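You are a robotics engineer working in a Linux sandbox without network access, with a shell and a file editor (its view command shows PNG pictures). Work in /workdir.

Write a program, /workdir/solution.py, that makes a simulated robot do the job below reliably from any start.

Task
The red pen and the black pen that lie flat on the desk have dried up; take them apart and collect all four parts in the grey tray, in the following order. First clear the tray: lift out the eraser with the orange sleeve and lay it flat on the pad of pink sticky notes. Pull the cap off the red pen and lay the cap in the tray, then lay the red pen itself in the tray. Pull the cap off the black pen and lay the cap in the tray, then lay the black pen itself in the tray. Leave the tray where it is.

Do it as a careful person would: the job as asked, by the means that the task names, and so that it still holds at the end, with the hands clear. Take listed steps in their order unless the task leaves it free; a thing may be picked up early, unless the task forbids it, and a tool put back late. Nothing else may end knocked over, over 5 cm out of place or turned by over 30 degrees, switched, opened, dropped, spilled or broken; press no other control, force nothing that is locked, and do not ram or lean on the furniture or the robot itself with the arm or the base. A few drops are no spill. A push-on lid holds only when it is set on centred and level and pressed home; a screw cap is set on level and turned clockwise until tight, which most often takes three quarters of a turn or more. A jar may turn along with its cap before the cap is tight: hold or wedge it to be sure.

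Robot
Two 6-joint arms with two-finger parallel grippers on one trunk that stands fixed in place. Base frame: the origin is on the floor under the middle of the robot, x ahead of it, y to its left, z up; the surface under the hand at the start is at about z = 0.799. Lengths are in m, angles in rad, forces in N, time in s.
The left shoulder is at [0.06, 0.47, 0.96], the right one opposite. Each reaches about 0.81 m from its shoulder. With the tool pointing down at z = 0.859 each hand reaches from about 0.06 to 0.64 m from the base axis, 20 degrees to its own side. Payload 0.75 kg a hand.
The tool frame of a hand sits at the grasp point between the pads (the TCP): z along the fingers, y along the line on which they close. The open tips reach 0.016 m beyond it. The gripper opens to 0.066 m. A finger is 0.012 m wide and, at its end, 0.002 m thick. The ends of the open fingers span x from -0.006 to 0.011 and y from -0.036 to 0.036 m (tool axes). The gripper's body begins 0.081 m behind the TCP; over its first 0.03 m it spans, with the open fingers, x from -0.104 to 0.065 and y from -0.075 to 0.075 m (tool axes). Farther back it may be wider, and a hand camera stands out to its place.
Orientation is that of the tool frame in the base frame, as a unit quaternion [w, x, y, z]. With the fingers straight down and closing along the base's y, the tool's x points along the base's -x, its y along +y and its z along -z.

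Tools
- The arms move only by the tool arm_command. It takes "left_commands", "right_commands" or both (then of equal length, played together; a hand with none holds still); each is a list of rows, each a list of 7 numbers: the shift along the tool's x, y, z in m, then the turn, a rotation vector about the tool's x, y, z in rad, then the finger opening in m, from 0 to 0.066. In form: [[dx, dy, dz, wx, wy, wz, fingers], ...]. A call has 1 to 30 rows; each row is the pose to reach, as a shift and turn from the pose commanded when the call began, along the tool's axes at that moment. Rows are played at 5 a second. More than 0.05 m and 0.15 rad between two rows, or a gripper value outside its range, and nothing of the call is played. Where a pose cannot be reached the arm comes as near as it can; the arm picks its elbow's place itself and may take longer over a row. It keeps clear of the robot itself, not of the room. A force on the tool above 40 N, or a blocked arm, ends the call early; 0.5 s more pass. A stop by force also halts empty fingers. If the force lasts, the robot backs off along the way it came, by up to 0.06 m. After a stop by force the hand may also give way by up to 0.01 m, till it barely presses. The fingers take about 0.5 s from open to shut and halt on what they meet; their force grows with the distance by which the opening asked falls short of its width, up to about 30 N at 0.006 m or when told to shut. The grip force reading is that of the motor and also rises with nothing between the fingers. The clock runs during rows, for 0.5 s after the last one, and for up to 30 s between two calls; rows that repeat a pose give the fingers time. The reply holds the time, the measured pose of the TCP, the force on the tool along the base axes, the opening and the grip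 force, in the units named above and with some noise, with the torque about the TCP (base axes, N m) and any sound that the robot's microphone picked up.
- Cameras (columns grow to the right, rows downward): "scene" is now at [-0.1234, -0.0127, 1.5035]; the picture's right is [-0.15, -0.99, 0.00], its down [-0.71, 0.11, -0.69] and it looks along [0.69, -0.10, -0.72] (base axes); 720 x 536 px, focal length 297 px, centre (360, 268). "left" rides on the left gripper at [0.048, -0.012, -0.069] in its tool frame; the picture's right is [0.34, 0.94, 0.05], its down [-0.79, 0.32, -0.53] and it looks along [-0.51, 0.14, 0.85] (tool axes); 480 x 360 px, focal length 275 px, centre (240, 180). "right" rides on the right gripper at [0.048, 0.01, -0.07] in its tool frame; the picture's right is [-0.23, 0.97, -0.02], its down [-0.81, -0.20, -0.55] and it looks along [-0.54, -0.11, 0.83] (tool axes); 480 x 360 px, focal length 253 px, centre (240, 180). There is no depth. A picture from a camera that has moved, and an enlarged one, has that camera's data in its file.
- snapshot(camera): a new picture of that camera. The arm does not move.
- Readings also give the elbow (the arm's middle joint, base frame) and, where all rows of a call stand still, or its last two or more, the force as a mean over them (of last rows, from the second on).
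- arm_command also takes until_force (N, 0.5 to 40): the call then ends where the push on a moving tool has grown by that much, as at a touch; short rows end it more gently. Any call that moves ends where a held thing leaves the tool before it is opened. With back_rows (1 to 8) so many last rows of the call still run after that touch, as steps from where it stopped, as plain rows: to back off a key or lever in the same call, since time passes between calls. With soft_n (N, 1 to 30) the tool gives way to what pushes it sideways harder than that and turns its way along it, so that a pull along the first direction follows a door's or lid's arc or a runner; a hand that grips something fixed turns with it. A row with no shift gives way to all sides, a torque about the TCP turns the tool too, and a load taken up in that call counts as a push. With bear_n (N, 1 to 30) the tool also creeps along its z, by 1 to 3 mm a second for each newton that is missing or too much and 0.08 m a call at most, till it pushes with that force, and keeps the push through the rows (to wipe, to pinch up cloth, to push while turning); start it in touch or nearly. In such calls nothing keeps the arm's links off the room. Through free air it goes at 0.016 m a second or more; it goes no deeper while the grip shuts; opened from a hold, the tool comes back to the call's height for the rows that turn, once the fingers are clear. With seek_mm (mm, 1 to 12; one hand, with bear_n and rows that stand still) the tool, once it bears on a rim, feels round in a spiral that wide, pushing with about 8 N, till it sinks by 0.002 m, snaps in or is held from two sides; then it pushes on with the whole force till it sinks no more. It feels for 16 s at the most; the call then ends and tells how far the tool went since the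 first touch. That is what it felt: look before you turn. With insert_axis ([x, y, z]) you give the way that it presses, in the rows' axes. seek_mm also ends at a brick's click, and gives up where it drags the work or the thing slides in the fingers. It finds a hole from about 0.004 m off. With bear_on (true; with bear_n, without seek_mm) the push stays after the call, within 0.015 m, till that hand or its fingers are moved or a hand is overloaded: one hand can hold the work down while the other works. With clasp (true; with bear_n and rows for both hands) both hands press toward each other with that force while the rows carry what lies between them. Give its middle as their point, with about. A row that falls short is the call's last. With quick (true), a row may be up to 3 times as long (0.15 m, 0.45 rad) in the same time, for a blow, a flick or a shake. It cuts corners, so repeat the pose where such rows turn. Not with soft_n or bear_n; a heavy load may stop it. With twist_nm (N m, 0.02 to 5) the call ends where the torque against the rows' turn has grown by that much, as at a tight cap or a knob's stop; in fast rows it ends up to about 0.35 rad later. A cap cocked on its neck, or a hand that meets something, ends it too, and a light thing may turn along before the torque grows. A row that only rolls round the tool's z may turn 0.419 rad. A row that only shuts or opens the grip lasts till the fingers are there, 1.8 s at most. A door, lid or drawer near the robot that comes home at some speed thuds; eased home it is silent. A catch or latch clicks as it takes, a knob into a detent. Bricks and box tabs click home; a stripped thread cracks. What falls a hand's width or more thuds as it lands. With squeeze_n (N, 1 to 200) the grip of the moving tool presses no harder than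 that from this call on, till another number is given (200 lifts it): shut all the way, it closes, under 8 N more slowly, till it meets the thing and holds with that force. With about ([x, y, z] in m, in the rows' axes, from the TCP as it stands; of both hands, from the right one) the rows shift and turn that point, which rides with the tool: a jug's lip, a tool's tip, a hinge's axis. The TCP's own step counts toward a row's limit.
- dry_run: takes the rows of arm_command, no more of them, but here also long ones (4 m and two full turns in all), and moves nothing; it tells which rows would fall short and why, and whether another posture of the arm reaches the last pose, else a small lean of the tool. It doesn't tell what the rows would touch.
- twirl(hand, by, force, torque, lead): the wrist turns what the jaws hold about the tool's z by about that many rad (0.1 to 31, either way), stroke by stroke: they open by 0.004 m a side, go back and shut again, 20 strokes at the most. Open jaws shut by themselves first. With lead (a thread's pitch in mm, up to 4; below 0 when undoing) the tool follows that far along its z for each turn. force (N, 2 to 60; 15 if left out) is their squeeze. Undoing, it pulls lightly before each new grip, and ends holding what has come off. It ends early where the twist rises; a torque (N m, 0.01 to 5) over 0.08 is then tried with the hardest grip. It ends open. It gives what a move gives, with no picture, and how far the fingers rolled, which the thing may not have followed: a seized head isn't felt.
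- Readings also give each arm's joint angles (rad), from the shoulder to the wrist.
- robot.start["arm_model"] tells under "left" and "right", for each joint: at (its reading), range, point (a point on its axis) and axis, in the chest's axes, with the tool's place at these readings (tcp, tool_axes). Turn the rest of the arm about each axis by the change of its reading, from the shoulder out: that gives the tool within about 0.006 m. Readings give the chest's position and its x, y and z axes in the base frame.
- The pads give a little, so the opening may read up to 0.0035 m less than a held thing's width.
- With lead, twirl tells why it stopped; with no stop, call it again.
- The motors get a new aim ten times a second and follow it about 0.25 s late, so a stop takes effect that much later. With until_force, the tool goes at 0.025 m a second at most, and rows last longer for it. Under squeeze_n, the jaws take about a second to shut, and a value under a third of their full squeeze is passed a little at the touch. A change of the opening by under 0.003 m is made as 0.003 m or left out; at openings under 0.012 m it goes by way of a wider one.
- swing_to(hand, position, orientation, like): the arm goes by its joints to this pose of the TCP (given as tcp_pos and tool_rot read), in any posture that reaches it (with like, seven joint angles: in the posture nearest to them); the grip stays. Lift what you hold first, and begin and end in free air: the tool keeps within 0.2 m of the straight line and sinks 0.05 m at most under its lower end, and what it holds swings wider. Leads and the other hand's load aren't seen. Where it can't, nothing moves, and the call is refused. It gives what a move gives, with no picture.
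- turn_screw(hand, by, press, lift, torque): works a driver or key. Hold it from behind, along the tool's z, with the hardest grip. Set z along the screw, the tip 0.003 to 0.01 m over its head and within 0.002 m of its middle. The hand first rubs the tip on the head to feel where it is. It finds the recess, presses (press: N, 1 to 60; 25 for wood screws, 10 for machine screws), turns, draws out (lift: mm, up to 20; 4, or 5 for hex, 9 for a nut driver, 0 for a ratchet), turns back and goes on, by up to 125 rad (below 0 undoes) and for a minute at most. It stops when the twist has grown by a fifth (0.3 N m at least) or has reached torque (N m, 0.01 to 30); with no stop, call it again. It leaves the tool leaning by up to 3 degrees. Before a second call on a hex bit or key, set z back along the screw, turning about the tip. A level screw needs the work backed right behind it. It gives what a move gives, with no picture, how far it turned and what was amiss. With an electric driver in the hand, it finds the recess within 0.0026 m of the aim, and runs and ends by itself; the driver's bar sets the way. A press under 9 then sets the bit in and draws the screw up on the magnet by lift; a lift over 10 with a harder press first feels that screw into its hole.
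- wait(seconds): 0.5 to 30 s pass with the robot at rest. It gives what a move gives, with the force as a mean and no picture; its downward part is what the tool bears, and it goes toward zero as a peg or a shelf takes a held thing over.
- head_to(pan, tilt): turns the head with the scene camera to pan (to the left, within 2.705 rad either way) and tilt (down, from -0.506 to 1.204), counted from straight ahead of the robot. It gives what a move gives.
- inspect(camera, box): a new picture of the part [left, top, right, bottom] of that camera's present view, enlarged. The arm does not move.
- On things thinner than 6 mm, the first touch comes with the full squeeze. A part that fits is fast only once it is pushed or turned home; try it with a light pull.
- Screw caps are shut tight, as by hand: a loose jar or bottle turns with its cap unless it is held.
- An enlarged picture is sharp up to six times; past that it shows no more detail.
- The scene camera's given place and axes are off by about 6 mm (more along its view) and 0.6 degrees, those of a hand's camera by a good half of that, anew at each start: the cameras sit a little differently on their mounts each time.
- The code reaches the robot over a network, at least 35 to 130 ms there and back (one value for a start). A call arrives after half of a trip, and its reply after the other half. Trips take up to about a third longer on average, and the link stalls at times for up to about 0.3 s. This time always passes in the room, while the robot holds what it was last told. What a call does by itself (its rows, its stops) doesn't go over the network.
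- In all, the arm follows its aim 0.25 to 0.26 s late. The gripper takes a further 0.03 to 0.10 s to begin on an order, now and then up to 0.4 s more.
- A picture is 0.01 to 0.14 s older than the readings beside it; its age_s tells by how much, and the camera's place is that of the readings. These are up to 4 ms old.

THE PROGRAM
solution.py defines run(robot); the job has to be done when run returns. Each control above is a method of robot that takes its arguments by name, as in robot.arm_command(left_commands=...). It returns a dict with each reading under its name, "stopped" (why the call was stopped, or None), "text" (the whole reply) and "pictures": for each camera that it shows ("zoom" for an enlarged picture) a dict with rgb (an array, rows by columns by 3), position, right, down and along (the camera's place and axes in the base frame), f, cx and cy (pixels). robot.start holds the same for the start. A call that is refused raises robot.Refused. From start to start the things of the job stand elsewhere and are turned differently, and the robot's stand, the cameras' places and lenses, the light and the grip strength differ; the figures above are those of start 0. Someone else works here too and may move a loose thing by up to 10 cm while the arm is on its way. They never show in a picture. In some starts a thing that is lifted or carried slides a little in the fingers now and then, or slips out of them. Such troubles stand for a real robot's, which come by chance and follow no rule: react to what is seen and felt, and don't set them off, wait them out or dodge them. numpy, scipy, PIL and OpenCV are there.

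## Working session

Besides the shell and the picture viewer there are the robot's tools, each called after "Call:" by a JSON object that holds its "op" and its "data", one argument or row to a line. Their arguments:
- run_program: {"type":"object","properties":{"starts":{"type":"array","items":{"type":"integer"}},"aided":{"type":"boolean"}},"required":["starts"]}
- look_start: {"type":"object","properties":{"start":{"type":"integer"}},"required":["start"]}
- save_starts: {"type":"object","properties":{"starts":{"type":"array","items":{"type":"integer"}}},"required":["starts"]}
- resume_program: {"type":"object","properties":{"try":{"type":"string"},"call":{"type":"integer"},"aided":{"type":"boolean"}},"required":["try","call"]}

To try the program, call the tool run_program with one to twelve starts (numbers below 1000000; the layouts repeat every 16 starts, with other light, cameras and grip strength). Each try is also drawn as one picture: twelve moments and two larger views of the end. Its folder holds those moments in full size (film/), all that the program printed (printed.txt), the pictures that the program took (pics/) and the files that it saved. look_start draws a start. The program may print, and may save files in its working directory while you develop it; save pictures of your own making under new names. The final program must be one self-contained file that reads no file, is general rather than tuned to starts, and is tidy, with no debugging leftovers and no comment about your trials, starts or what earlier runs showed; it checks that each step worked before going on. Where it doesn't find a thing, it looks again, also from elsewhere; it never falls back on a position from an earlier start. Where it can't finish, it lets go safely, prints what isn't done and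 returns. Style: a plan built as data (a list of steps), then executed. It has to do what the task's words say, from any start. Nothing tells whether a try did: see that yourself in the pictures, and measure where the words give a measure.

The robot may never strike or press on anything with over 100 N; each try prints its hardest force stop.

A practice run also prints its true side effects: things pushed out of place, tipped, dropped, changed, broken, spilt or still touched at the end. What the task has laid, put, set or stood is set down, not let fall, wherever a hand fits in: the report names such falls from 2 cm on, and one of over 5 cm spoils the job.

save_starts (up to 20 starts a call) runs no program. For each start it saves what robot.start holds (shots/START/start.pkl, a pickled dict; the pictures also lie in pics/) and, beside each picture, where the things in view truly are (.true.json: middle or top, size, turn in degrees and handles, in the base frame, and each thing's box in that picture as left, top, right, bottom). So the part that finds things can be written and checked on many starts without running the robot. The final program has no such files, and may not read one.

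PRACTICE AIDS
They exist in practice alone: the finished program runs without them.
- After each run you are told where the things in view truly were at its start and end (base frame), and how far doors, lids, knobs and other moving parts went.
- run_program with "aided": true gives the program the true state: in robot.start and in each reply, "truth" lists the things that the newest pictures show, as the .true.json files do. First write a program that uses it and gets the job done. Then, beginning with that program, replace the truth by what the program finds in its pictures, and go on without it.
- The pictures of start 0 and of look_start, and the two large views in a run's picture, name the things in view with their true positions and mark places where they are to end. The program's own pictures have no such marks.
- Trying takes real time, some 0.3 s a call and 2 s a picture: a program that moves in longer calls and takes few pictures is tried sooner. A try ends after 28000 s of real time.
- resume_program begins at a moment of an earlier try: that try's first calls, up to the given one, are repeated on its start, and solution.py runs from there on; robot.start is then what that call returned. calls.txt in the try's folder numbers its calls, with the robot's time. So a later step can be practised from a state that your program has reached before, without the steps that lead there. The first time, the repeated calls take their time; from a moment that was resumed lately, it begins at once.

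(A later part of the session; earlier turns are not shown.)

View /workdir/pics/v.png

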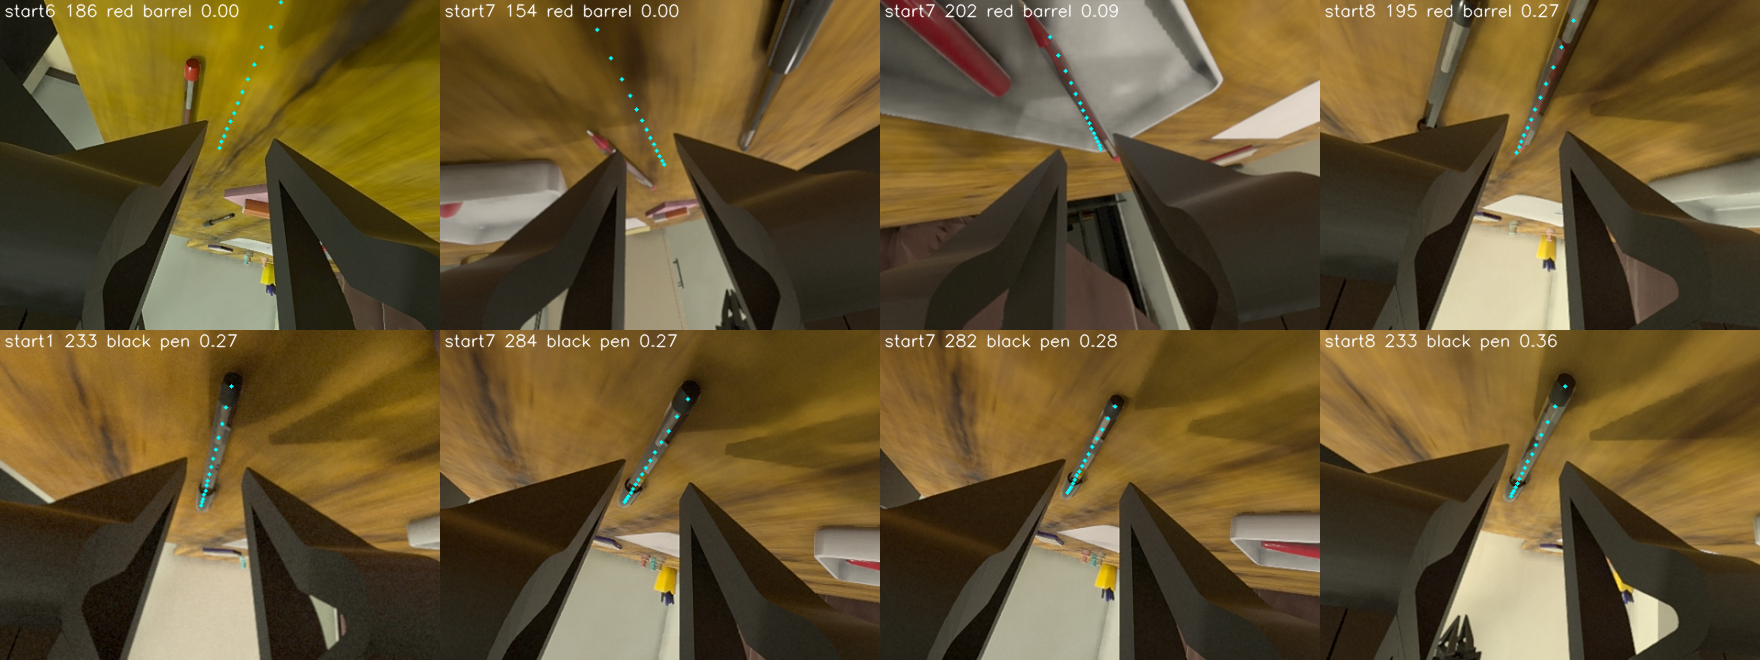

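```bash
cd /workdir && wc -l src/* && cat src/a_head.py src/c_arm.py
```

```text
   42 src/a_head.py
  405 src/b_see.py
  224 src/c_arm.py
  175 src/d_plan.py
  484 src/e_job.py
   20 src/z_trace.py
 1350 total
"""Clear the tray, take the red and the black pen apart and collect the four parts in it.

Things are measured in enlarged pictures of the scene camera, whose frame is the working
frame. A hand finds its true pose in that frame by matching the desk's grain in its own
camera. The tray lies near the end of the arms' reach, so the hands work leaning outward,
and a thing that one hand cannot take all the way is passed on by way of the desk.
"""
import itertools
from dataclasses import dataclass, replace
from functools import cached_property

import cv2
import numpy as np
from scipy.ndimage import map_coordinates
from scipy.optimize import least_squares
from scipy.spatial.transform import Rotation

PLAN = [
    ("lay", "eraser", "pad"),
    ("uncap", "red"),
    ("lay", "red cap", "tray"),
    ("lay", "red barrel", "tray"),
    ("uncap", "black"),
    ("lay", "black cap", "tray"),
    ("lay", "black barrel", "tray"),
]

ATTEMPTS = 8                            # for each step of the plan
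UP = np.array([0.0, 0.0, 1.0])
TIP = np.array([0.007, 0.0, 0.016])     # lowest point of the leaning fingers, tool frame
ROUGH_DESK = np.array([0.52, 0.0, 0.8])  # where the scene camera first looks for the work
WIDE_OPEN = 0.066
TRAY_FLOOR = 0.004
TRAY_WALL = 0.003
CARRY = 0.042                           # fingertips over the desk, with a load
TRAVEL = 0.068                          # fingertips over the desk, empty


class Setback(Exception):
    """An attempt did not work out; the step starts again with a new look."""


# ---------------------------------------------------------------- arms

FINGERS_DOWN = np.diag([-1.0, 1.0, -1.0])


def tool_axes(poses):
    """A hand's pose is x, y, z of its fingertips, then heading, sideways tilt and lean. The
    fingers point along the heading by the lean, with the hand's camera underneath."""
    return Rotation.from_euler("ZXY", poses[..., 3:] * [1, 1, -1]).as_matrix() @ FINGERS_DOWN


def shifted(pose, ahead=0.0, up=0.0):
    return pose + [*(ahead * direction(pose[3])), up, 0, 0, 0]


def finger_points(opening, side, lengths):
    """Corners of a finger's cross sections at these lengths back from its tip, tool frame."""
    return np.array([(x, side * (opening / 2 + y), TIP[2] - back) for back in lengths
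                     for x in (0.007 + 0.1 * back, -0.003 - 0.1 * back)
                     for y in (0, 0.002 + 0.8 * min(back, 0.048))])


class Link:
    """The robot, with its latest readings."""

    def __init__(self, robot):
        self.robot = robot
        self.readings = robot.start

    def call(self, control, **arguments):
        reply = getattr(self.robot, control)(**arguments)
        if "left_tcp_pos" in reply:
            self.readings = reply
        TRACE_CALL(control, arguments, reply)
        return reply


class Arm:
    SLACK = np.array([0.002, 0.016, 0.006])     # by how much waist, shoulder and elbow stop short
    SAG = 0.02                                  # by how much the tool droops under its command

    def __init__(self, link, name, last_at):
        self.link, self.name, self.last_at = link, name, last_at
        model = link.robot.start["arm_model"][name]
        shoulder, elbow, wrist = np.array(model["point"])[[1, 3, 5]]
        self.shoulder = shoulder + link.readings["chest position"]
        self.side = np.sign(shoulder[1])
        self.upper, self.fore = np.linalg.norm(elbow - shoulder), np.linalg.norm(wrist - elbow)
        self.hand = np.linalg.norm(model["tcp"] - wrist)
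        self.slack = np.zeros(3)
        self.opening = WIDE_OPEN
        self.mount = np.zeros(3)                            # true less given place of its camera
        self.offset, self.twist = np.zeros(3), np.eye(3)    # from the read pose to the true one
        self.has_touched = False
        self.load = None

    @property
    def width(self):
        return self.link.readings[self.name + "_width"]

    def read_frame(self):
        w, x, y, z = self.link.readings[self.name + "_tool_rot"]
        return np.array(self.link.readings[self.name + "_tcp_pos"]), Rotation.from_quat([x, y, z, w]).as_matrix()

    def frame(self):
        tcp, axes = self.read_frame()
        return tcp + self.offset, axes @ self.twist

    @property
    def pose(self):
        tcp, axes = self.frame()
        return np.r_[tcp + axes @ TIP, Rotation.from_matrix(axes @ FINGERS_DOWN).as_euler("ZXY") * [1, 1, -1]]

    def to_read(self, poses):
        """TCP and tool axes as they read when the hand truly is at these poses."""
        axes = tool_axes(poses)
        return poses[..., :3] - axes @ TIP - self.offset, axes @ self.twist.T

    def joints(self, tcp, axes):
        """Waist, shoulder and elbow angles (upward positive), and the reach that is left."""
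        wrist = tcp - self.hand * axes[..., 2] - self.shoulder
        span = np.linalg.norm(wrist, axis=-1)
        near, far = (np.arccos(np.clip((a * a + span * span - b * b) / (2 * a * span), -1, 1))
                     for a, b in ((self.upper, self.fore), (self.fore, self.upper)))
        angles = [np.arctan2(wrist[..., 1], wrist[..., 0]), np.arcsin(wrist[..., 2] / span) + near, -near - far]
        return np.stack(angles, axis=-1), self.upper + self.fore - span

    def strain(self, poses):
        """Cost of poses for a stretched arm or a straight wrist; infinite where they can't be had."""
        tcp, axes = self.to_read(poses)
        angles, spare = self.joints(tcp, axes)
        waist, slope = angles[:, 0], angles[:, 1] + angles[:, 2]
        outward, across = spin(axes[:, :2, 2], -waist).T
        bend = np.hypot(np.maximum(outward * np.sin(slope) - axes[:, 2, 2] * np.cos(slope), 0), across)
        possible = (spare > 0.008) & (spare < 0.4) & (bend > 0.2) & (np.abs(poses[:, 3] - waist) < 1.9)
        return np.where(possible, 3 * ramp(spare, 0.035, 0.008) ** 2 + ramp(bend, 0.4, 0.2), np.inf)

    def rows(self, goal, pace):
        """Rows that ease the hand to a pose, leading each joint by its slack."""
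        start = self.pose
        way = goal - start
        count = int(np.clip(np.ceil(max(np.linalg.norm(way[:3]) / pace, np.linalg.norm(way[3:]) / 0.07)), 1, 28))
        shares = np.linspace(0, 1, count + 1)[:, None]
        tcps, frames = self.to_read(start + way * (shares - 0.06 * np.sin(2 * np.pi * shares)))
        angles = self.joints(tcps, frames)[0]

        def hinges(waist):
            return np.array([UP, *[[np.sin(waist), -np.cos(waist), 0]] * 2])

        commanded = turn((self.slack + [0, self.SAG, 0]) @ hinges(angles[0, 0])) @ frames[0]
        before, rows = self.slack, [np.zeros(6)]
        for tcp, axes, (waist, lift, _), step in zip(tcps[1:], frames[1:], angles[1:], np.diff(angles, axis=0)):
            self.slack = np.clip(self.slack + self.SLACK * step / 0.002, -self.SLACK, self.SLACK)
            elbow = self.shoulder + self.upper * np.r_[np.cos(lift) * direction(waist), np.sin(lift)]
            leads = (self.slack - before)[:, None] * hinges(waist)
            shift = tcp - tcps[0] + np.cross(leads, tcp - [self.shoulder, self.shoulder, elbow]).sum(axis=0)
            row = np.r_[shift @ commanded, rotvec_of(frames[0].T @ turn(leads.sum(axis=0)) @ axes)]
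            stride = row - rows[-1]
            rows.append(rows[-1] + stride / max(1, np.linalg.norm(stride[:3]) / 0.048,
                                                np.linalg.norm(stride[3:]) / 0.14))
        return [[*row.tolist(), self.opening] for row in rows[1:]]

    def rows_back(self, step, count):
        """Rows that draw the hand straight back along its heading."""
        back = at_height(-direction(self.pose[3]), 0.0) @ self.read_frame()[1]
        return [[*(back * step * (row + 1)).tolist(), 0.0, 0.0, 0.0, self.opening] for row in range(count)]

    def command(self, rows):
        reply = self.link.call("arm_command", **{self.name + "_commands": rows})
        if "commanded pose is now the measured" in (reply["stopped"] or ""):
            self.slack = np.array([0, -self.SAG, 0])
        self.check_load()
        return reply

    def move(self, goal, pace=0.02):
        self.command(self.rows(goal, pace))
        TRACE("  move", self.name, goal[:3] * 1000, np.degrees(goal[3:]), "err", (self.pose - goal)[:3] * 1000, np.degrees((self.pose - goal)[3:]), self.link.readings[self.name + "_contact_force"], self.width)

    def go(self, goal, within=0.004, pace=0.02):
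        """Move to a pose and correct until the fingertips are there."""
        for _ in range(5):
            self.move(goal, pace)
            miss = self.pose - goal
            if np.linalg.norm(miss[:3]) < within and np.abs(miss[3:]).max() < 0.06:
                return
        if np.linalg.norm(miss[:3]) > within + 0.006 or np.abs(miss[3:]).max() > 0.15:
            raise Setback(f"the {self.name} hand did not get where it was sent")

    def rise(self, z):
        """Bring the fingertips straight up to at least this height."""
        goal = np.r_[self.pose[:2], z, self.pose[3:]]
        for _ in range(3):
            if self.pose[2] < z - 0.005:
                self.move(goal, 0.012)

    def sink(self, goal, touch):
        """Lower the hand in small steps, to the pose's height or, with touch, until it rests
        lightly on what is there. Gives how far above that height it ended."""
        lag = 0.0
        for _ in range(20):
            height = self.pose[2] - goal[2]
            resting = lag > np.clip(0.7 * height, 0.0014, 0.01)
            if resting or height < (-0.006 if touch else 0.0008):
                break
            step = np.clip(height - 0.001, 0.002, 0.004) if touch else min(height, 0.004)
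            astray = height > 0.005 and np.linalg.norm(self.pose[:2] - goal[:2]) > 0.003
            self.move(shifted(goal, up=height - step) if astray and not lag else shifted(self.pose, up=-step))
            sunk = height - (self.pose[2] - goal[2])
            lag = lag + step - sunk if sunk < 0.4 * step else 0.0
        return self.pose[2] - goal[2]

    def learn_height(self, error):
        """The fingertips touch the desk while they seem to be this far above it."""
        self.mount = self.mount + error * UP @ self.frame()[1]
        self.offset = self.offset - error * UP
        self.has_touched = True

    def set_fingers(self, opening):
        """Move the fingers, after easing off whatever their tips may bear on."""
        rows = self.rows(shifted(self.pose, up=0.0005), 0.01)
        self.opening = float(min(opening, WIDE_OPEN))
        for _ in range(3):
            rows += [rows[0][:6] + [self.opening]] * 3
            if not self.command(rows)["stopped"]:
                break
            rows = [[0.0] * 6 + [self.opening]]

    def check_load(self):
        """Keep track of where the load is, and notice when it has left the fingers."""
        load = self.load
        if load:
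            self.last_at[load.name] = self.pose[:2] - load.along * direction(self.pose[3] - load.skew)
            if self.width < 0.5 * load.width:
                self.load = None
                raise Setback(f"the {load.name} slipped out of the {self.name} hand")

    def view(self, picture):
        """A picture of the hand's camera, placed by the hand's true pose, the fingers left out."""
        view = View(picture)
        (read_tcp, read_axes), (tcp, axes) = self.read_frame(), self.frame()
        view.position = tcp + axes @ ((view.position - read_tcp) @ read_axes + self.mount)
        view.axes = axes @ read_axes.T @ view.axes
        for side in (-1, 1):
            corners = view.project(tcp + finger_points(self.width, side, (0, 0.048, 0.085)) @ axes.T)
            cv2.fillConvexPoly(view.clear, cv2.convexHull(corners.clip(-5000, 5000).astype(np.int32)), 0)
        view.clear = cv2.erode(view.clear, np.ones((13, 13), np.uint8))
        return view

    def snapshot(self):
        return self.link.call("snapshot", camera=self.name)["pictures"][self.name]

    def locate(self, desk_map, degrees=4):
        """Correct the hand's pose by what its camera sees of the desk. Gives that view, and
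        whether the desk was recognised in it."""
        view = self.view(self.snapshot())
        tcp, axes = self.frame()
        change = desk_map.align(view, tcp, degrees)
        if change:
            self.twist = self.read_frame()[1].T @ change[0] @ axes
            self.offset = self.offset + change[1]
        TRACE_VIEW(self.name, view, self)
        return view, change is not None
```

```bash
cd /workdir && cat src/e_job.py
```

```text
# ---------------------------------------------------------------- the job

def in_work_area(xy):
    return (xy[:, 0] > 0.22) & (xy[:, 0] < 0.8) & (np.abs(xy[:, 1]) < 0.48)


def around(centre, radius):
    return lambda xy: np.linalg.norm(xy - centre, axis=1) < radius


class Job:
    SEEN = 0.42     # least edge contrast of a thing that counts as seen
    SURE = 0.55     # and of one that needs no look elsewhere

    def __init__(self, robot):
        self.link = Link(robot)
        self.last_at = {}           # where to look first for each thing
        self.arms = [Arm(self.link, name, self.last_at) for name in ("left", "right")]
        self.desk_z = ROUGH_DESK[2]
        self.scene = self.desk_map = self.overview = self.slant = self.doubted = None
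        self.close_views = []
        self.laid = set()
        self.things = {}            # what the latest survey found
        self.first = None           # the first survey's overview and things
        self.capped = {"red": True, "black": True}      # None while in doubt

    # ---- looking

    def enlarge(self, xy, angle):
        """An enlarged scene picture, this angle wide, around a place on the desk."""
        height, width = self.scene.rgb.shape[:2]
        size = np.array([1, height / width]) * np.clip(angle * self.scene.f, width / 6, width)
        corner = np.clip(self.scene.project(at_height(xy, self.desk_z)) - size / 2, 0, [width, height] - size)
        box = [int(v) for v in (*corner, *(corner + size))]
        view = View(self.link.call("inspect", camera="scene", box=box)["pictures"]["zoom"])
        TRACE_VIEW("zoom", view, None)
        return view

    def prepare(self):
        """Aim the head, map the desk, and find the desk's height and the hands' true poses."""
        start = self.link.robot.start["pictures"]
        first = [(View(start[arm.name]), *arm.read_frame()) for arm in self.arms]
        sight = ROUGH_DESK - start["scene"]["position"]
        self.link.call("head_to", pan=0.0, tilt=float(np.arctan2(-sight[2], sight[0])))
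        for arm, picture in zip(self.arms, first):
            self.park(arm)
            arm.mount = mount_error([picture, (View(arm.snapshot()), *arm.read_frame())], arm.width)
        self.scene = View(self.link.call("snapshot", camera="scene")["pictures"]["scene"])
        wide = self.enlarge(ROUGH_DESK[:2], 1.1)
        self.desk_map = DeskMap(wide, self.desk_z)
        for arm in self.arms:
            for x, y in ((0.38, 0.25), (0.42, 0.12), (0.34, 0.18), (0.48, 0.2)):
                arm.go(np.array([x, arm.side * y, self.desk_z + 0.16, -arm.side * 0.7, 0, 0]), 0.02)
                if arm.locate(self.desk_map, 12)[1]:
                    break
            else:
                raise Setback(f"the {arm.name} hand's camera did not recognise the desk")
            self.park(arm)
        error = np.mean([arm.offset[2] for arm in self.arms])
        self.desk_z -= error
        for arm in self.arms:
            arm.offset = arm.offset - error * sight / sight[2]
        self.desk_map = DeskMap(wide, self.desk_z)
        TRACE("desk", self.desk_z * 1000, [(a.mount * 1000, a.offset * 1000) for a in self.arms])

    def support(self, name, xy):
        """Height of what a thing at this place lies on."""
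        if SHAPES[kind_of(name)].grips:
            for base in (self.things.get("tray"), self.things.get("pad")):
                if base and base.distance(xy) < 0:
                    return base.floor
        return self.desk_z

    def close_view(self, xy):
        for centre, view in self.close_views:
            if np.linalg.norm(centre - xy) < 0.055:
                return view
        self.close_views.append((xy, self.enlarge(xy, 0.38)))
        return self.close_views[-1][1]

    def spot(self, view, name, allowed, z):
        """The best match in a view, fitted at the height of what it turns out to lie on."""
        thing = find(view, name, z, allowed, self.others(name))
        if thing and self.support(name, thing.xy) != z:
            thing = find(view, name, self.support(name, thing.xy), around(thing.xy, 0.04), self.others(name))
        TRACE("   spot", name, thing and (thing.xy * 1000, round(np.degrees(thing.yaw)), round(thing.scale, 2), round(thing.score, 2)))
        return thing

    def spot_near(self, name, xy):
        return self.spot(self.close_view(xy), name, around(xy, 0.05), self.support(name, xy))

    def area(self, name, radius):
        """Where a thing may be: this near its last place, and not where something else has had
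        its colour from the start."""
        if not self.first or name not in self.last_at or kind_of(name) not in PEN_KINDS:
            return in_work_area
        view, things = self.first
        clutter = cv2.dilate(blur(view.colour_map(name, things), 1.5), np.ones((7, 7)))
        return lambda xy: (in_work_area(xy) & around(self.last_at[name], radius)(xy)
                           & (view.sample(clutter, at_height(xy[:, None], self.desk_z + 0.005))[:, 0] < 0.4))

    def look_for(self, name, view, radius=0.16):
        """Look closely where a thing last was and, unless it clearly is there, where a wider view suggests."""
        found = [name in self.last_at and self.spot_near(name, self.last_at[name])]
        if not (found[0] and found[0].score > (self.SEEN if name in self.laid else self.SURE)):
            rough = self.spot(view, name, self.area(name, radius), self.desk_z)
            found.append(rough and self.spot_near(name, rough.xy))
        return max(filter(None, found), key=lambda thing: thing.score, default=None)

    def note(self, thing):
        if thing and thing.score > self.SEEN:
            self.things[thing.name] = thing
            self.last_at[thing.name] = thing.xy

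    def survey(self):
        """Take the hands out of the way and see where everything lies."""
        for arm in self.arms:
            self.withdraw(arm)
        self.overview = self.enlarge(ROUGH_DESK[:2], 0.95)
        self.things, self.close_views = {}, []
        for name in ("tray", "pad", "eraser"):
            if not self.holder(name):
                self.note(self.look_for(name, self.overview))
        for colour in self.capped:
            if self.capped[colour] is None:
                self.capped[colour] = self.looks_capped(colour)
            for part in ["pen"] if self.capped[colour] else ["cap", "barrel"]:
                if not self.holder(f"{colour} {part}"):
                    self.note(self.look_for(f"{colour} {part}", self.overview))
        self.first = self.first or (self.overview, list(self.things.values()))

    def looks_capped(self, colour):
        pen, cap, barrel = (self.look_for(f"{colour} {part}", self.overview) for part in ("pen", "cap", "barrel"))
        if not (pen and cap and barrel and pen.score > self.SEEN):
            return False
        return bool(max(pen.distance(cap.xy), pen.distance(barrel.xy)) < 0.002)

    def search(self, name):
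        """Find a thing that the survey missed: from a free hand over its last place, in closer
        scene pictures all over the desk, then from the hands over the middle of the desk."""
        def from_hands(target):
            for arm in sorted(self.arms, key=lambda arm: np.linalg.norm(target - arm.shoulder[:2])):
                if name not in self.things and not arm.load:
                    view = self.look_down(arm, target)
                    self.note(view and self.spot(view, name, around(target, 0.15), self.support(name, target)))

        if name in self.last_at:
            from_hands(self.last_at[name])
        for centre in combinations((0.38, 0.64), (0, -0.28, 0.28)):
            if name not in self.things:
                self.note(self.look_for(name, self.enlarge(centre, 0.55), np.inf))
        from_hands(ROUGH_DESK[:2])
        return self.things.get(name)

    def look_down(self, arm, xy):
        """A view of a place from a hand's camera, or None if the desk is not recognised in it."""
        towards = xy - arm.shoulder[:2]
        heading = np.arctan2(towards[1], towards[0])
        stand = arm.shoulder[:2] + direction(heading) * np.clip(np.linalg.norm(towards) - 0.08, 0.3, 0.55)
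        arm.opening = WIDE_OPEN
        arm.go(np.r_[stand, self.desk_z + 0.13, heading, 0, 0], 0.02, 0.03)
        view, known = arm.locate(self.desk_map)
        self.park(arm)
        return view if known else None

    def need(self, name):
        if name not in self.things and not self.search(name):
            raise Setback(f"the {name} is nowhere to be seen")
        return self.things[name]

    def others(self, name):
        return [thing for thing in self.things.values() if thing.name != name]

    def holder(self, name):
        return next((arm for arm in self.arms if arm.load and arm.load.name == name), None)

    def take_bearings(self, arm):
        """Correct the pose of a hand that is close over its work; from higher up if need be."""
        view, known = arm.locate(self.desk_map)
        if not known:
            arm.go(shifted(arm.pose, -0.02, 0.04))
            view, known = arm.locate(self.desk_map, 8)
        if not known:
            raise Setback(f"the {arm.name} hand's camera did not recognise the desk")
        return view

    def confirm(self, view, thing):
        """See that a thing is still in its place. Where the scene camera has overruled such a
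        doubt, it is not raised again."""
        doubted = self.doubted and self.doubted.name == thing.name and np.linalg.norm(self.doubted.xy - thing.xy) < 0.005
        if not doubted and has_gone(view, thing, self.others(thing.name)):
            self.doubted = thing
            raise Setback(f"the {thing.name} is no longer where it was")

    # ---- moving

    def park(self, arm):
        goal = np.array([0.28, arm.side * 0.47, self.desk_z + 0.19, -arm.side * 0.7, 0, 0])
        if np.linalg.norm(arm.pose[:3] - goal[:3]) > 0.04:
            arm.rise(self.desk_z + TRAVEL)
            arm.go(goal, 0.03, 0.03)

    def withdraw(self, arm):
        """Clear the view: an empty hand parks, a loaded one waits low over the desk."""
        if not arm.load:
            self.park(arm)
            return
        arm.rise(self.desk_z + CARRY)
        spots = combinations([0.41], arm.side * np.linspace(0.45, 0.25, 5))
        spot = max(spots, key=lambda xy: min(self.desk_map.bare_share(xy, 0.06), 0.85))
        arm.go(np.r_[spot, self.desk_z + CARRY, -arm.side * np.pi / 2, 0, arm.load.lean], 0.02)

    def approach(self, arm, pose):
        """Bring an empty hand close over a pose, and give its view from there."""
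        arm.rise(self.desk_z + TRAVEL)
        arm.go(shifted(pose, -0.025, self.desk_z + TRAVEL - pose[2]), 0.008, 0.03)
        return self.take_bearings(arm)

    def touch_desk(self, arm):
        """Learn the exact height of the fingertips by a light touch on a bare spot."""
        spots = combinations(np.linspace(0.5, 0.34, 5), arm.side * np.linspace(0.05, 0.3, 6))
        spot = max(spots, key=lambda xy: self.desk_map.bare_share(xy, 0.05))
        pose = np.r_[spot, self.desk_z, -arm.side * np.pi / 2, 0, 0.55]
        arm.opening = 0.02
        self.approach(arm, pose)
        arm.go(shifted(pose, up=0.015), 0.005, 0.01)
        error = arm.sink(pose, touch=True)
        TRACE("touched", arm.name, error * 1000)
        arm.learn_height(error if abs(error) < 0.005 else 0.0)

    def grasp(self, arm, hold, pose, thing):
        on_desk = thing.z == self.desk_z
        if not (on_desk or arm.has_touched):
            self.touch_desk(arm)
        arm.opening = hold.width + OPEN_BY
        self.confirm(self.approach(arm, pose), thing)
        arm.go(shifted(pose, up=0.017), 0.003, 0.01)
        self.confirm(arm.view(arm.snapshot()), thing)
        error = arm.sink(shifted(pose, up=0 if on_desk else CLEAR), touch=on_desk)
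        if error > 0.005:
            raise Setback(f"the fingers came down on something beside the {hold.name}")
        arm.set_fingers(0)
        TRACE("grasped", hold, arm.width, self.link.readings[arm.name + "_gripper_force"], error * 1000, (arm.pose - pose)[:3] * 1000)
        if not 0.004 < arm.width < 1.5 * hold.width:
            arm.set_fingers(max(arm.width, hold.width) + RELEASE_BY)
            raise Setback(f"the fingers did not close on the {hold.name}")
        if on_desk:
            arm.learn_height(error)
        arm.load = replace(hold, width=arm.width)
        TRACE_VIEW("held", arm.view(arm.snapshot()), arm)

    def release(self, arm):
        arm.load = None
        arm.set_fingers(arm.width + RELEASE_BY)
        arm.rise(self.desk_z + CARRY)

    def deliver(self, route, base):
        """Carry what a hand holds, low over the desk, and set it down."""
        arm, name = route.arm, route.hold.name
        arm.rise(self.desk_z + CARRY)
        hover = np.r_[route.leave[:2], self.desk_z + CARRY, route.leave[3:]]
        arm.go(shifted(hover, -0.01), 0.01)
        view = self.take_bearings(arm)
        if base:
            self.confirm(view, base)
        arm.go(shifted(route.leave, up=0.025), 0.003, 0.01)
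        left = arm.sink(route.leave, touch=False)
        TRACE("set down", name, left * 1000, route.rest[:3] * 1000, np.degrees(wrap(route.rest[3])))
        if left > 0.015:
            raise Setback(f"something is in the way under the {name}")
        TRACE_VIEW("down", arm.view(arm.snapshot()), arm)
        self.release(arm)

    def route(self, name, places):
        arm = self.holder(name)
        if not len(places[0]):
            return None
        if arm:
            return best_leave(arm, arm.load, arm.pose, places, self.others(name), self.desk_z)
        return best_route(self.arms, self.need(name), places, self.others(name), self.desk_z)

    def transfer(self, name, route, base=None):
        TRACE("ROUTE", name, route.arm.name, round(route.cost, 1), route.hold, np.degrees(route.take[3:]), np.degrees(route.leave[3:]))
        if not self.holder(name):
            self.grasp(route.arm, route.hold, route.take, self.things[name])
        self.deliver(route, base)

    def desk_places(self, name):
        """Free places on the bare desk between the arms, with their costs."""
        rests = combinations(np.arange(0.35, 0.54, 0.02), np.arange(-0.14, 0.15, 0.02), [self.desk_z],
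                             np.arange(24) * np.pi / 12)
        along = np.linspace(-0.6, 0.6, 7)[:, None] * SHAPES[kind_of(name)].length
        points = rests[:, None, :2] + along * direction(rests[:, None, 3])
        bare = self.overview.sample(self.overview.wood, at_height(points, self.desk_z)) > 0.5
        if name in self.things:
            bare |= self.things[name].distance(points) < 0.02
        return rests, rest_cost(name, rests, self.others(name), 0.04) * 3 + 20 * (1 - bare.mean(axis=1))

    def relay(self, name, places):
        """A route to a place on the desk from where the thing can be taken on to the places."""
        rests, costs = self.desk_places(name)
        costs = costs + 20 * np.linalg.norm(rests[:, :2] - [0.46, 0], axis=1)
        best, least = None, np.inf
        for yaw in np.arange(6) * np.pi / 6:
            alike = np.abs(wrap(rests[:, 3] - yaw, np.pi)) < 0.01
            first = self.route(name, usable(rests[alike], costs[alike], 60))
            if first:
                there = Thing(name, first.rest[:2], first.rest[3], first.rest[2])
                second = best_route(self.arms, there, places, self.others(name), self.desk_z)
                if second and first.cost + second.cost < least:
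                    best, least = first, first.cost + second.cost
        return best and replace(best, cost=least)

    # ---- the steps: each has a check whether it is done and a go at it

    def places(self, name, base):
        if base.kind == "pad":
            return pad_places(base)
        if self.slant is None:
            self.slant = -min(self.arms, key=lambda arm: np.linalg.norm(base.xy - arm.shoulder[:2])).side
        return tray_places(name, base, self.slant, self.others(name))

    def is_laid(self, name, base_name):
        """A thing that was let go of in the tray and shows nowhere is hidden by the others there."""
        if self.holder(name):
            return False
        if name in self.laid and not {name, base_name} <= self.things.keys():
            return True
        base, thing = self.need(base_name), self.search(name)
        if thing:
            TRACE("overhang", name, base.distance(thing.axis()).max() * 1000, base.local(thing.xy) * 1000)
            done = base.distance(thing.axis()).max() < (0.006 if base.kind == "pad" else 0.0)
        else:
            TRACE("HIDDEN", name)
            done = base.kind == "tray" and name in self.last_at and base.distance(self.last_at[name]) < 0
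        (self.laid.add if done else self.laid.discard)(name)
        return done

    def lay(self, name, base_name):
        base = self.things[base_name]
        places = self.places(name, base)
        route = self.route(name, places)
        if route is None or route.cost > 10:
            detour = self.relay(name, places)
            TRACE("relay?", route and route.cost, detour and detour.cost)
            if detour and (route is None or detour.cost < route.cost):
                route, base = detour, None
        if route is None:
            raise Setback(f"no hand can bring the {name} to the {base_name}")
        self.transfer(name, route, base)

    def is_uncapped(self, colour):
        return self.capped[colour] is False

    def uncap(self, colour):
        pen = self.need(f"{colour} pen")
        others = self.others(pen.name)
        (cost,), (roles,) = best_pull(self.arms, colour, rest_of(pen), others, self.desk_z)
        TRACE("pull cost", cost)
        if cost > 3:
            rests, costs = self.desk_places(pen.name)
            costs = costs + 5 * np.linalg.norm(rests[:, :2] - [0.42, 0], axis=1)
            costs += 2 * best_pull(self.arms, colour, rests, others, self.desk_z)[0]
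            route = self.route(pen.name, usable(rests, costs, 100))
            if route and route.cost < 2 * cost:
                self.transfer(pen.name, route)
                return
        if not np.isfinite(cost):
            raise Setback(f"the hands cannot both reach the {pen.name}")
        try:
            for arm, hold in roles:
                self.grasp(arm, hold, hold.poses(rest_of(pen))[0], pen)
            self.capped[colour] = None
            self.pull()
        except Setback:
            self.let_go()
            raise
        self.capped[colour] = False
        (barrel_arm, _), (cap_arm, _) = roles
        cap_arm.load = replace(cap_arm.load, along=0.0)
        self.put_down(barrel_arm)
        self.release(barrel_arm)

    def pull(self):
        """Both hands hold the pen. They lift it, and the arm that is less stretched draws its part
        away, without corrections on the way: these would work the pen loose in the fingers."""
        for _ in range(3):
            if min(arm.pose[2] for arm in self.arms) < self.desk_z + 0.006:
                self.move_both({arm: arm.rows(shifted(arm.pose, up=self.desk_z + 0.01 - arm.pose[2]), 0.05)
                                for arm in self.arms})
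        puller, keeper = sorted(self.arms, key=lambda arm: -arm.joints(*arm.read_frame())[1])
        start = np.linalg.norm(puller.pose[:2] - keeper.pose[:2])

        def drawn():
            return np.linalg.norm(puller.pose[:2] - keeper.pose[:2]) - start

        for _ in range(20):
            reply = self.move_both({puller: puller.rows_back(0.002, 3)})
            TRACE("pull", drawn() * 1000, keeper.pose[:3] * 1000, puller.pose[2] * 1000, reply[keeper.name + "_contact_force"], reply[puller.name + "_contact_force"])
            if reply["stopped"] or drawn() > 0.008 or "pop" in reply["text"]:
                break
        if "pop" not in reply["text"]:
            self.ease(puller, keeper)
            raise Setback("the cap did not come off")
        if drawn() < PULL_STROKE - 0.012:
            puller.go(shifted(puller.pose, drawn() - PULL_STROKE + 0.008), 0.008, 0.005)

    def ease(self, puller, keeper):
        """Take the tension out of a pull: go ahead until the other hand stops springing back."""
        for _ in range(12):
            force = self.link.readings[puller.name + "_contact_force"]
            if force[:2] @ direction(puller.pose[3]) < 2:
                return
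            self.move_both({puller: puller.rows_back(-0.002, 3)})

    def move_both(self, rows):
        reply = self.link.call("arm_command", **{arm.name + "_commands": rows[arm] for arm in rows})
        for arm in self.arms:
            arm.check_load()
        return reply

    def put_down(self, arm):
        """Lower what a hand holds straight onto what is under it."""
        pose = arm.pose
        pose[2] = self.support(arm.load.name, pose[:2]) + 0.001
        arm.sink(pose, touch=False)

    def let_go(self):
        """Set down whatever is still held, and open the fingers."""
        for arm in self.arms:
            try:
                if arm.load:
                    self.put_down(arm)
            except Setback as setback:
                print(setback)
        for arm in self.arms:
            arm.load = None
            if arm.opening == 0:
                arm.set_fingers(arm.width + OPEN_BY)

    def carry_out(self, plan):
        """Look, have a go at the first step that is not done, and look again, until all are done
        or one has had its attempts. Gives the steps that are left."""
        checks = {"lay": self.is_laid, "uncap": self.is_uncapped}
        actions = {"lay": self.lay, "uncap": self.uncap}
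        attempts = dict.fromkeys(plan, 0)
        pending = list(plan)
        while attempts[pending[0]] <= ATTEMPTS:
            try:
                self.survey()
                pending = list(plan)
                while pending and checks[pending[0][0]](*pending[0][1:]):
                    pending.pop(0)
                if not pending or attempts[pending[0]] == ATTEMPTS:
                    break
                TRACE("STEP", pending[0], attempts[pending[0]], "t", self.link.readings["t"])
                actions[pending[0][0]](*pending[0][1:])
            except (Setback, self.link.robot.Refused) as trouble:
                print(f"Trying to {describe(*pending[0])}: {trouble}")
            attempts[pending[0]] += 1
        return pending


def describe(action, name, base=None):
    if action == "uncap":
        return f"pull the cap off the {name} pen"
    return f"lay the {name} {'in' if base == 'tray' else 'on'} the {base}"


def run(robot):
    job = Job(robot)
    pending = PLAN
    try:
        job.prepare()
        pending = job.carry_out(PLAN)
        job.let_go()
        for arm in job.arms:
            job.park(arm)
    except (Setback, robot.Refused) as trouble:
        print(trouble)
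    for step in pending:
        print("Not done:", describe(*step))
    if not pending:
        print("Done: the eraser lies on the pad and the four parts lie in the tray.")
```

```bash
cd /workdir && cat src/d_plan.py src/z_trace.py build.py
```

```text
# ---------------------------------------------------------------- choosing grasps and places

LEANS = np.radians([15, 25, 32, 37, 42, 47])
PULL_LEANS = np.radians([36, 41])
PULL_GRIPS = {"barrel": -0.039, "cap": 0.045}   # along the capped pen, from its middle
PULL_STROKE = 0.065
OPEN_BY = 0.018         # fingers wider than the thing, to take it
RELEASE_BY = 0.007      # and to let go of it
CLEAR = 0.0025          # fingertips over the tray's floor or the pad, which they would drag along
TRAY_LAYOUT = {         # across and along the tray, from its middle
    "red barrel": (0.009, 0), "black barrel": (-0.012, 0), "red cap": (0.02, -0.04), "black cap": (-0.022, 0.04)}


@dataclass(frozen=True)
class Hold:
    """How a thing sits in a hand: where along its axis, the hand's heading against that axis,
    the hand's lean, and the width between the fingers."""
    name: str
    along: float
    skew: float
    lean: float
    width: float

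    def poses(self, rests, tilt=0.0, up=0.0):
        """Hand poses for the thing resting at (x, y, z, yaw)."""
        return np.column_stack([rests[:, :2] + self.along * direction(rests[:, 3]), rests[:, 2] + up,
                                wrap(rests[:, 3] + self.skew), np.tile([tilt, self.lean], (len(rests), 1))])


@dataclass(frozen=True)
class Route:
    cost: float
    arm: Arm
    hold: Hold
    take: np.ndarray
    leave: np.ndarray
    rest: np.ndarray


def rest_of(thing):
    return np.array([[*thing.xy, thing.z, thing.yaw]])


def gap(points, thing):
    """Free space between points and a thing; of the tray only the walls count."""
    beside = thing.distance(points[..., :2])
    if thing.kind == "tray":
        beside = np.abs(beside + TRAY_WALL / 2) - TRAY_WALL / 2
    return np.maximum(beside, points[..., 2] - thing.top)


def hand_cost(arm, poses, opening, others, desk_z):
    """Cost of hand poses: strain, lean, tilt, and nearness of fingers or camera to other things."""
    cost = arm.strain(poses) + 12 * poses[:, 4] ** 2 + 8 * (poses[:, 5] - 0.5) ** 2
    live = np.isfinite(cost)
    if not live.any():
        return cost
    fingers = np.vstack([finger_points(opening, side, (0, 0.004, 0.009, 0.016, 0.024, 0.034, 0.048)) for side in (-1, 1)])
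    body = np.vstack([combinations([0.07], (-0.03, 0, 0.03), [-0.076]), combinations([0.025], (-0.075, 0.075), [-0.078])])
    points = poses[live, None, :3] + (np.vstack([fingers, body]) - TIP) @ tool_axes(poses[live]).transpose(0, 2, 1)
    margin = np.r_[np.full(len(fingers), 0.004), np.full(len(body), 0.008)]
    crowding = ramp(points[:, len(fingers):, 2].min(axis=1) - desk_z, 0.02, 0.005) * 10
    for thing in others:
        short = np.maximum(margin - gap(points, thing), 0).max(axis=1) / 0.004
        crowding += short ** 2 * (0.7 if thing.kind in PEN_KINDS and thing.z == desk_z else 3)
    cost[live] += crowding
    return cost


def rest_cost(name, rests, others, room):
    """Cost of resting places (x, y, z, yaw) that leave less than this room around the thing."""
    shape = SHAPES[kind_of(name)]
    along = np.linspace(-0.5, 0.5, 11)[:, None] * (shape.length - shape.width)
    points = at_height(rests[:, None, :2] + along * direction(rests[:, None, 3]), rests[:, 2:3] - 1)
    cost = np.zeros(len(rests))
    for thing in others:
        free = gap(points, thing).min(axis=1) - shape.width / 2
        cost += 4 * np.maximum(1 - free / room, 0) ** 2
        if thing.kind == "tray":
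            cost[free < 0.003] = np.inf
    return cost


def tilts_for(name):
    """Round things may be rolled about their axis; the eraser has to stay nearly flat."""
    return np.radians([0, -6, 6, -12, 12] if name == "eraser" else [0, -9, 9, -18, 18])


def holds_for(thing):
    skews = np.radians([0, -8, 8, -16, 16]) if thing.kind == "eraser" else [0.0]
    for (rank, along), half_turn, skew, lean in itertools.product(
            enumerate(thing.shape.grips), (0, np.pi), skews, LEANS):
        yield Hold(thing.name, along, half_turn + skew, lean, 2 * thing.half[1]), 0.3 * rank + 30 * skew ** 2


def best_leave(arm, hold, take, places, others, desk_z):
    """The best way for a hand to bring what it holds to one of the places (rests, costs)."""
    rests, costs = places
    options = list(itertools.product(tilts_for(hold.name), (0, 0.004, 0.009)))
    poses = np.vstack([hold.poses(rests, tilt, CLEAR + up + abs(np.sin(tilt)) * (hold.width + RELEASE_BY) / 2)
                       for tilt, up in options])
    cost = np.concatenate([costs + 250 * up for _, up in options])
    cost += hand_cost(arm, poses, hold.width + RELEASE_BY, others, desk_z) + 0.2 * np.abs(poses[:, 3] - take[3])
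    for index in np.argsort(cost)[:200]:
        if np.isfinite(cost[index]) and np.isfinite(arm.strain(np.linspace(take, poses[index], 9)[2:-1])).all():
            return Route(cost[index], arm, hold, take, poses[index], rests[index % len(rests)])
    return None


def best_route(arms, thing, places, others, desk_z):
    """The best way for one of the arms to take a thing and bring it to one of the places."""
    takes = []
    for arm, (hold, dislike) in itertools.product(arms, holds_for(thing)):
        poses = np.vstack([hold.poses(rest_of(thing), tilt) for tilt in tilts_for(thing.name)])
        poses[:, 2] += np.abs(np.sin(poses[:, 4])) * (hold.width + OPEN_BY) / 2
        cost = dislike + hand_cost(arm, poses, hold.width + OPEN_BY, others, desk_z)
        cost += 20 * ((poses[:, 2] - thing.z) / thing.shape.height) ** 2
        takes.append((cost.min(), arm, hold, poses[cost.argmin()]))
    best = None
    for cost, arm, hold, take in sorted(takes, key=lambda entry: entry[0]):
        if cost >= (best.cost if best else np.inf):
            break
        route = best_leave(arm, hold, take, places, others, desk_z)
        if route and (best is None or cost + route.cost < best.cost):
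            best = replace(route, cost=cost + route.cost)
    return best


def best_pull(arms, colour, rests, others, desk_z):
    """For places of a capped pen: the cost of pulling it apart there, and for each place
    which arm takes which part how."""
    options, costs = [], []
    for pair, lean in itertools.product(itertools.permutations(arms), PULL_LEANS):
        roles = [(arm, Hold(f"{colour} {part}", along, np.pi * (along > 0), lean, SHAPES[part].width))
                 for arm, (part, along) in zip(pair, PULL_GRIPS.items())]
        cost = 0
        for arm, hold in roles:
            poses = hold.poses(rests)
            drawn = replace(hold, along=hold.along + np.sign(hold.along) * PULL_STROKE).poses(rests, up=0.012)
            cost += hand_cost(arm, poses, hold.width + OPEN_BY, others, desk_z) + 2 * arm.strain(poses)
            cost += 0.3 * hand_cost(arm, drawn, hold.width, others, desk_z)
        options.append(roles)
        costs.append(cost)
    return np.min(costs, axis=0), [options[i] for i in np.argmin(costs, axis=0)]


def usable(rests, costs, count):
    order = np.argsort(costs)[:count]
    order = order[np.isfinite(costs[order])]
    return rests[order], costs[order]


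def pad_places(pad):
    yaws = np.arange(24) * np.pi / 12
    return combinations([pad.xy[0]], [pad.xy[1]], [pad.floor], pad.yaw + yaws), 0.3 * np.abs(np.cos(2 * yaws))


def tray_places(name, tray, slant, others):
    """Places in the tray. The barrels go side by side and aslant, which leaves the most room
    at their ends, and the caps into the two corners that this leaves free."""
    away = wrap(tray.yaw + np.pi / 2, np.pi)
    yaw = away + np.pi / 2 - slant * 0.33
    wishes = {part: Thing(part, tray.xy + spin(np.array([x, slant * y]), away), yaw, tray.floor)
              for part, (x, y) in TRAY_LAYOUT.items()}
    wish = wishes.pop(name)
    for thing in others:
        if tray.distance(thing.xy) < 0:
            wishes.pop(thing.name, None)
    if wish.kind == "barrel":
        spots = combinations(np.arange(-0.021, 0.022, 0.003), [0], np.arange(72) * np.pi / 36)
    else:
        spots = combinations(np.arange(-0.024, 0.025, 0.004), np.arange(-0.04, 0.041, 0.01), np.arange(24) * np.pi / 12)
    rests = np.column_stack([at_height(tray.xy + spin(spots[:, :2], away), tray.floor), yaw + spots[:, 2]])
    costs = 80 * np.hypot(np.linalg.norm(rests[:, :2] - wish.xy, axis=1), wrap(spots[:, 2], np.pi) * wish.half[0])
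    return usable(rests, costs + rest_cost(name, rests, [*others, *wishes.values()], 0.01), 400)


import pickle as _pk, builtins as _bi
np.set_printoptions(precision=1, suppress=True, linewidth=250, legacy='1.25')
_log=open('trace.txt','w'); _views=[]; _n=[0]
def TRACE(*a):
    _bi.print(f'[{_n[0]}]',*[round(float(x),3) if isinstance(x,(float,np.floating)) else x for x in a],file=_log,flush=True)
def print(*a):
    TRACE('PRINT',*a); _bi.print(*a)
def TRACE_CALL(c,k,o):
    _n[0]+=1
    extra=[l for l in o['text'].split('\n') if not l.startswith(('t:','left_','right_','chest','head pan','left joints','right joints','taken')) and 'times;' not in l and 'stops so far' not in l]
    if extra or o.get('stopped'): TRACE('NOTE',c,o.get('stopped'),[e for e in extra if e!=o.get('stopped')])
def TRACE_VIEW(tag,v,arm,**more):
    _views.append(dict(n=_n[0],tag=tag,rgb=cv2.imencode('.png',v.rgb.astype(np.uint8))[1],position=v.position,axes=v.axes,f=v.f,centre=v.centre,clear=np.packbits(v.clear>0.5),
        pose=arm and arm.pose,frame=arm and arm.frame(),width=arm and arm.width,load=arm and arm.load and vars(arm.load),**more))
_run=run
def run(robot):
    try: _run(robot)
    finally: _pk.dump(_views,open('views.pkl','wb'))
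import sys,glob,re
parts=sorted(glob.glob('/workdir/src/[a-y]_*.py'))
s=''.join(open(p).read() for p in parts)
if len(sys.argv)>1 and sys.argv[1]=='final':
    s=''.join(l for l in s.splitlines(True) if not l.lstrip().startswith('TRACE'))
else: s+=open('/workdir/src/z_trace.py').read()
compile(s,'solution.py','exec')
open('/workdir/solution.py','w').write(s); print(len(s.splitlines()),'lines')

if len(sys.argv)>2:
    open('/workdir/solution.py','a').write('\n'+open(sys.argv[2]).read())
```

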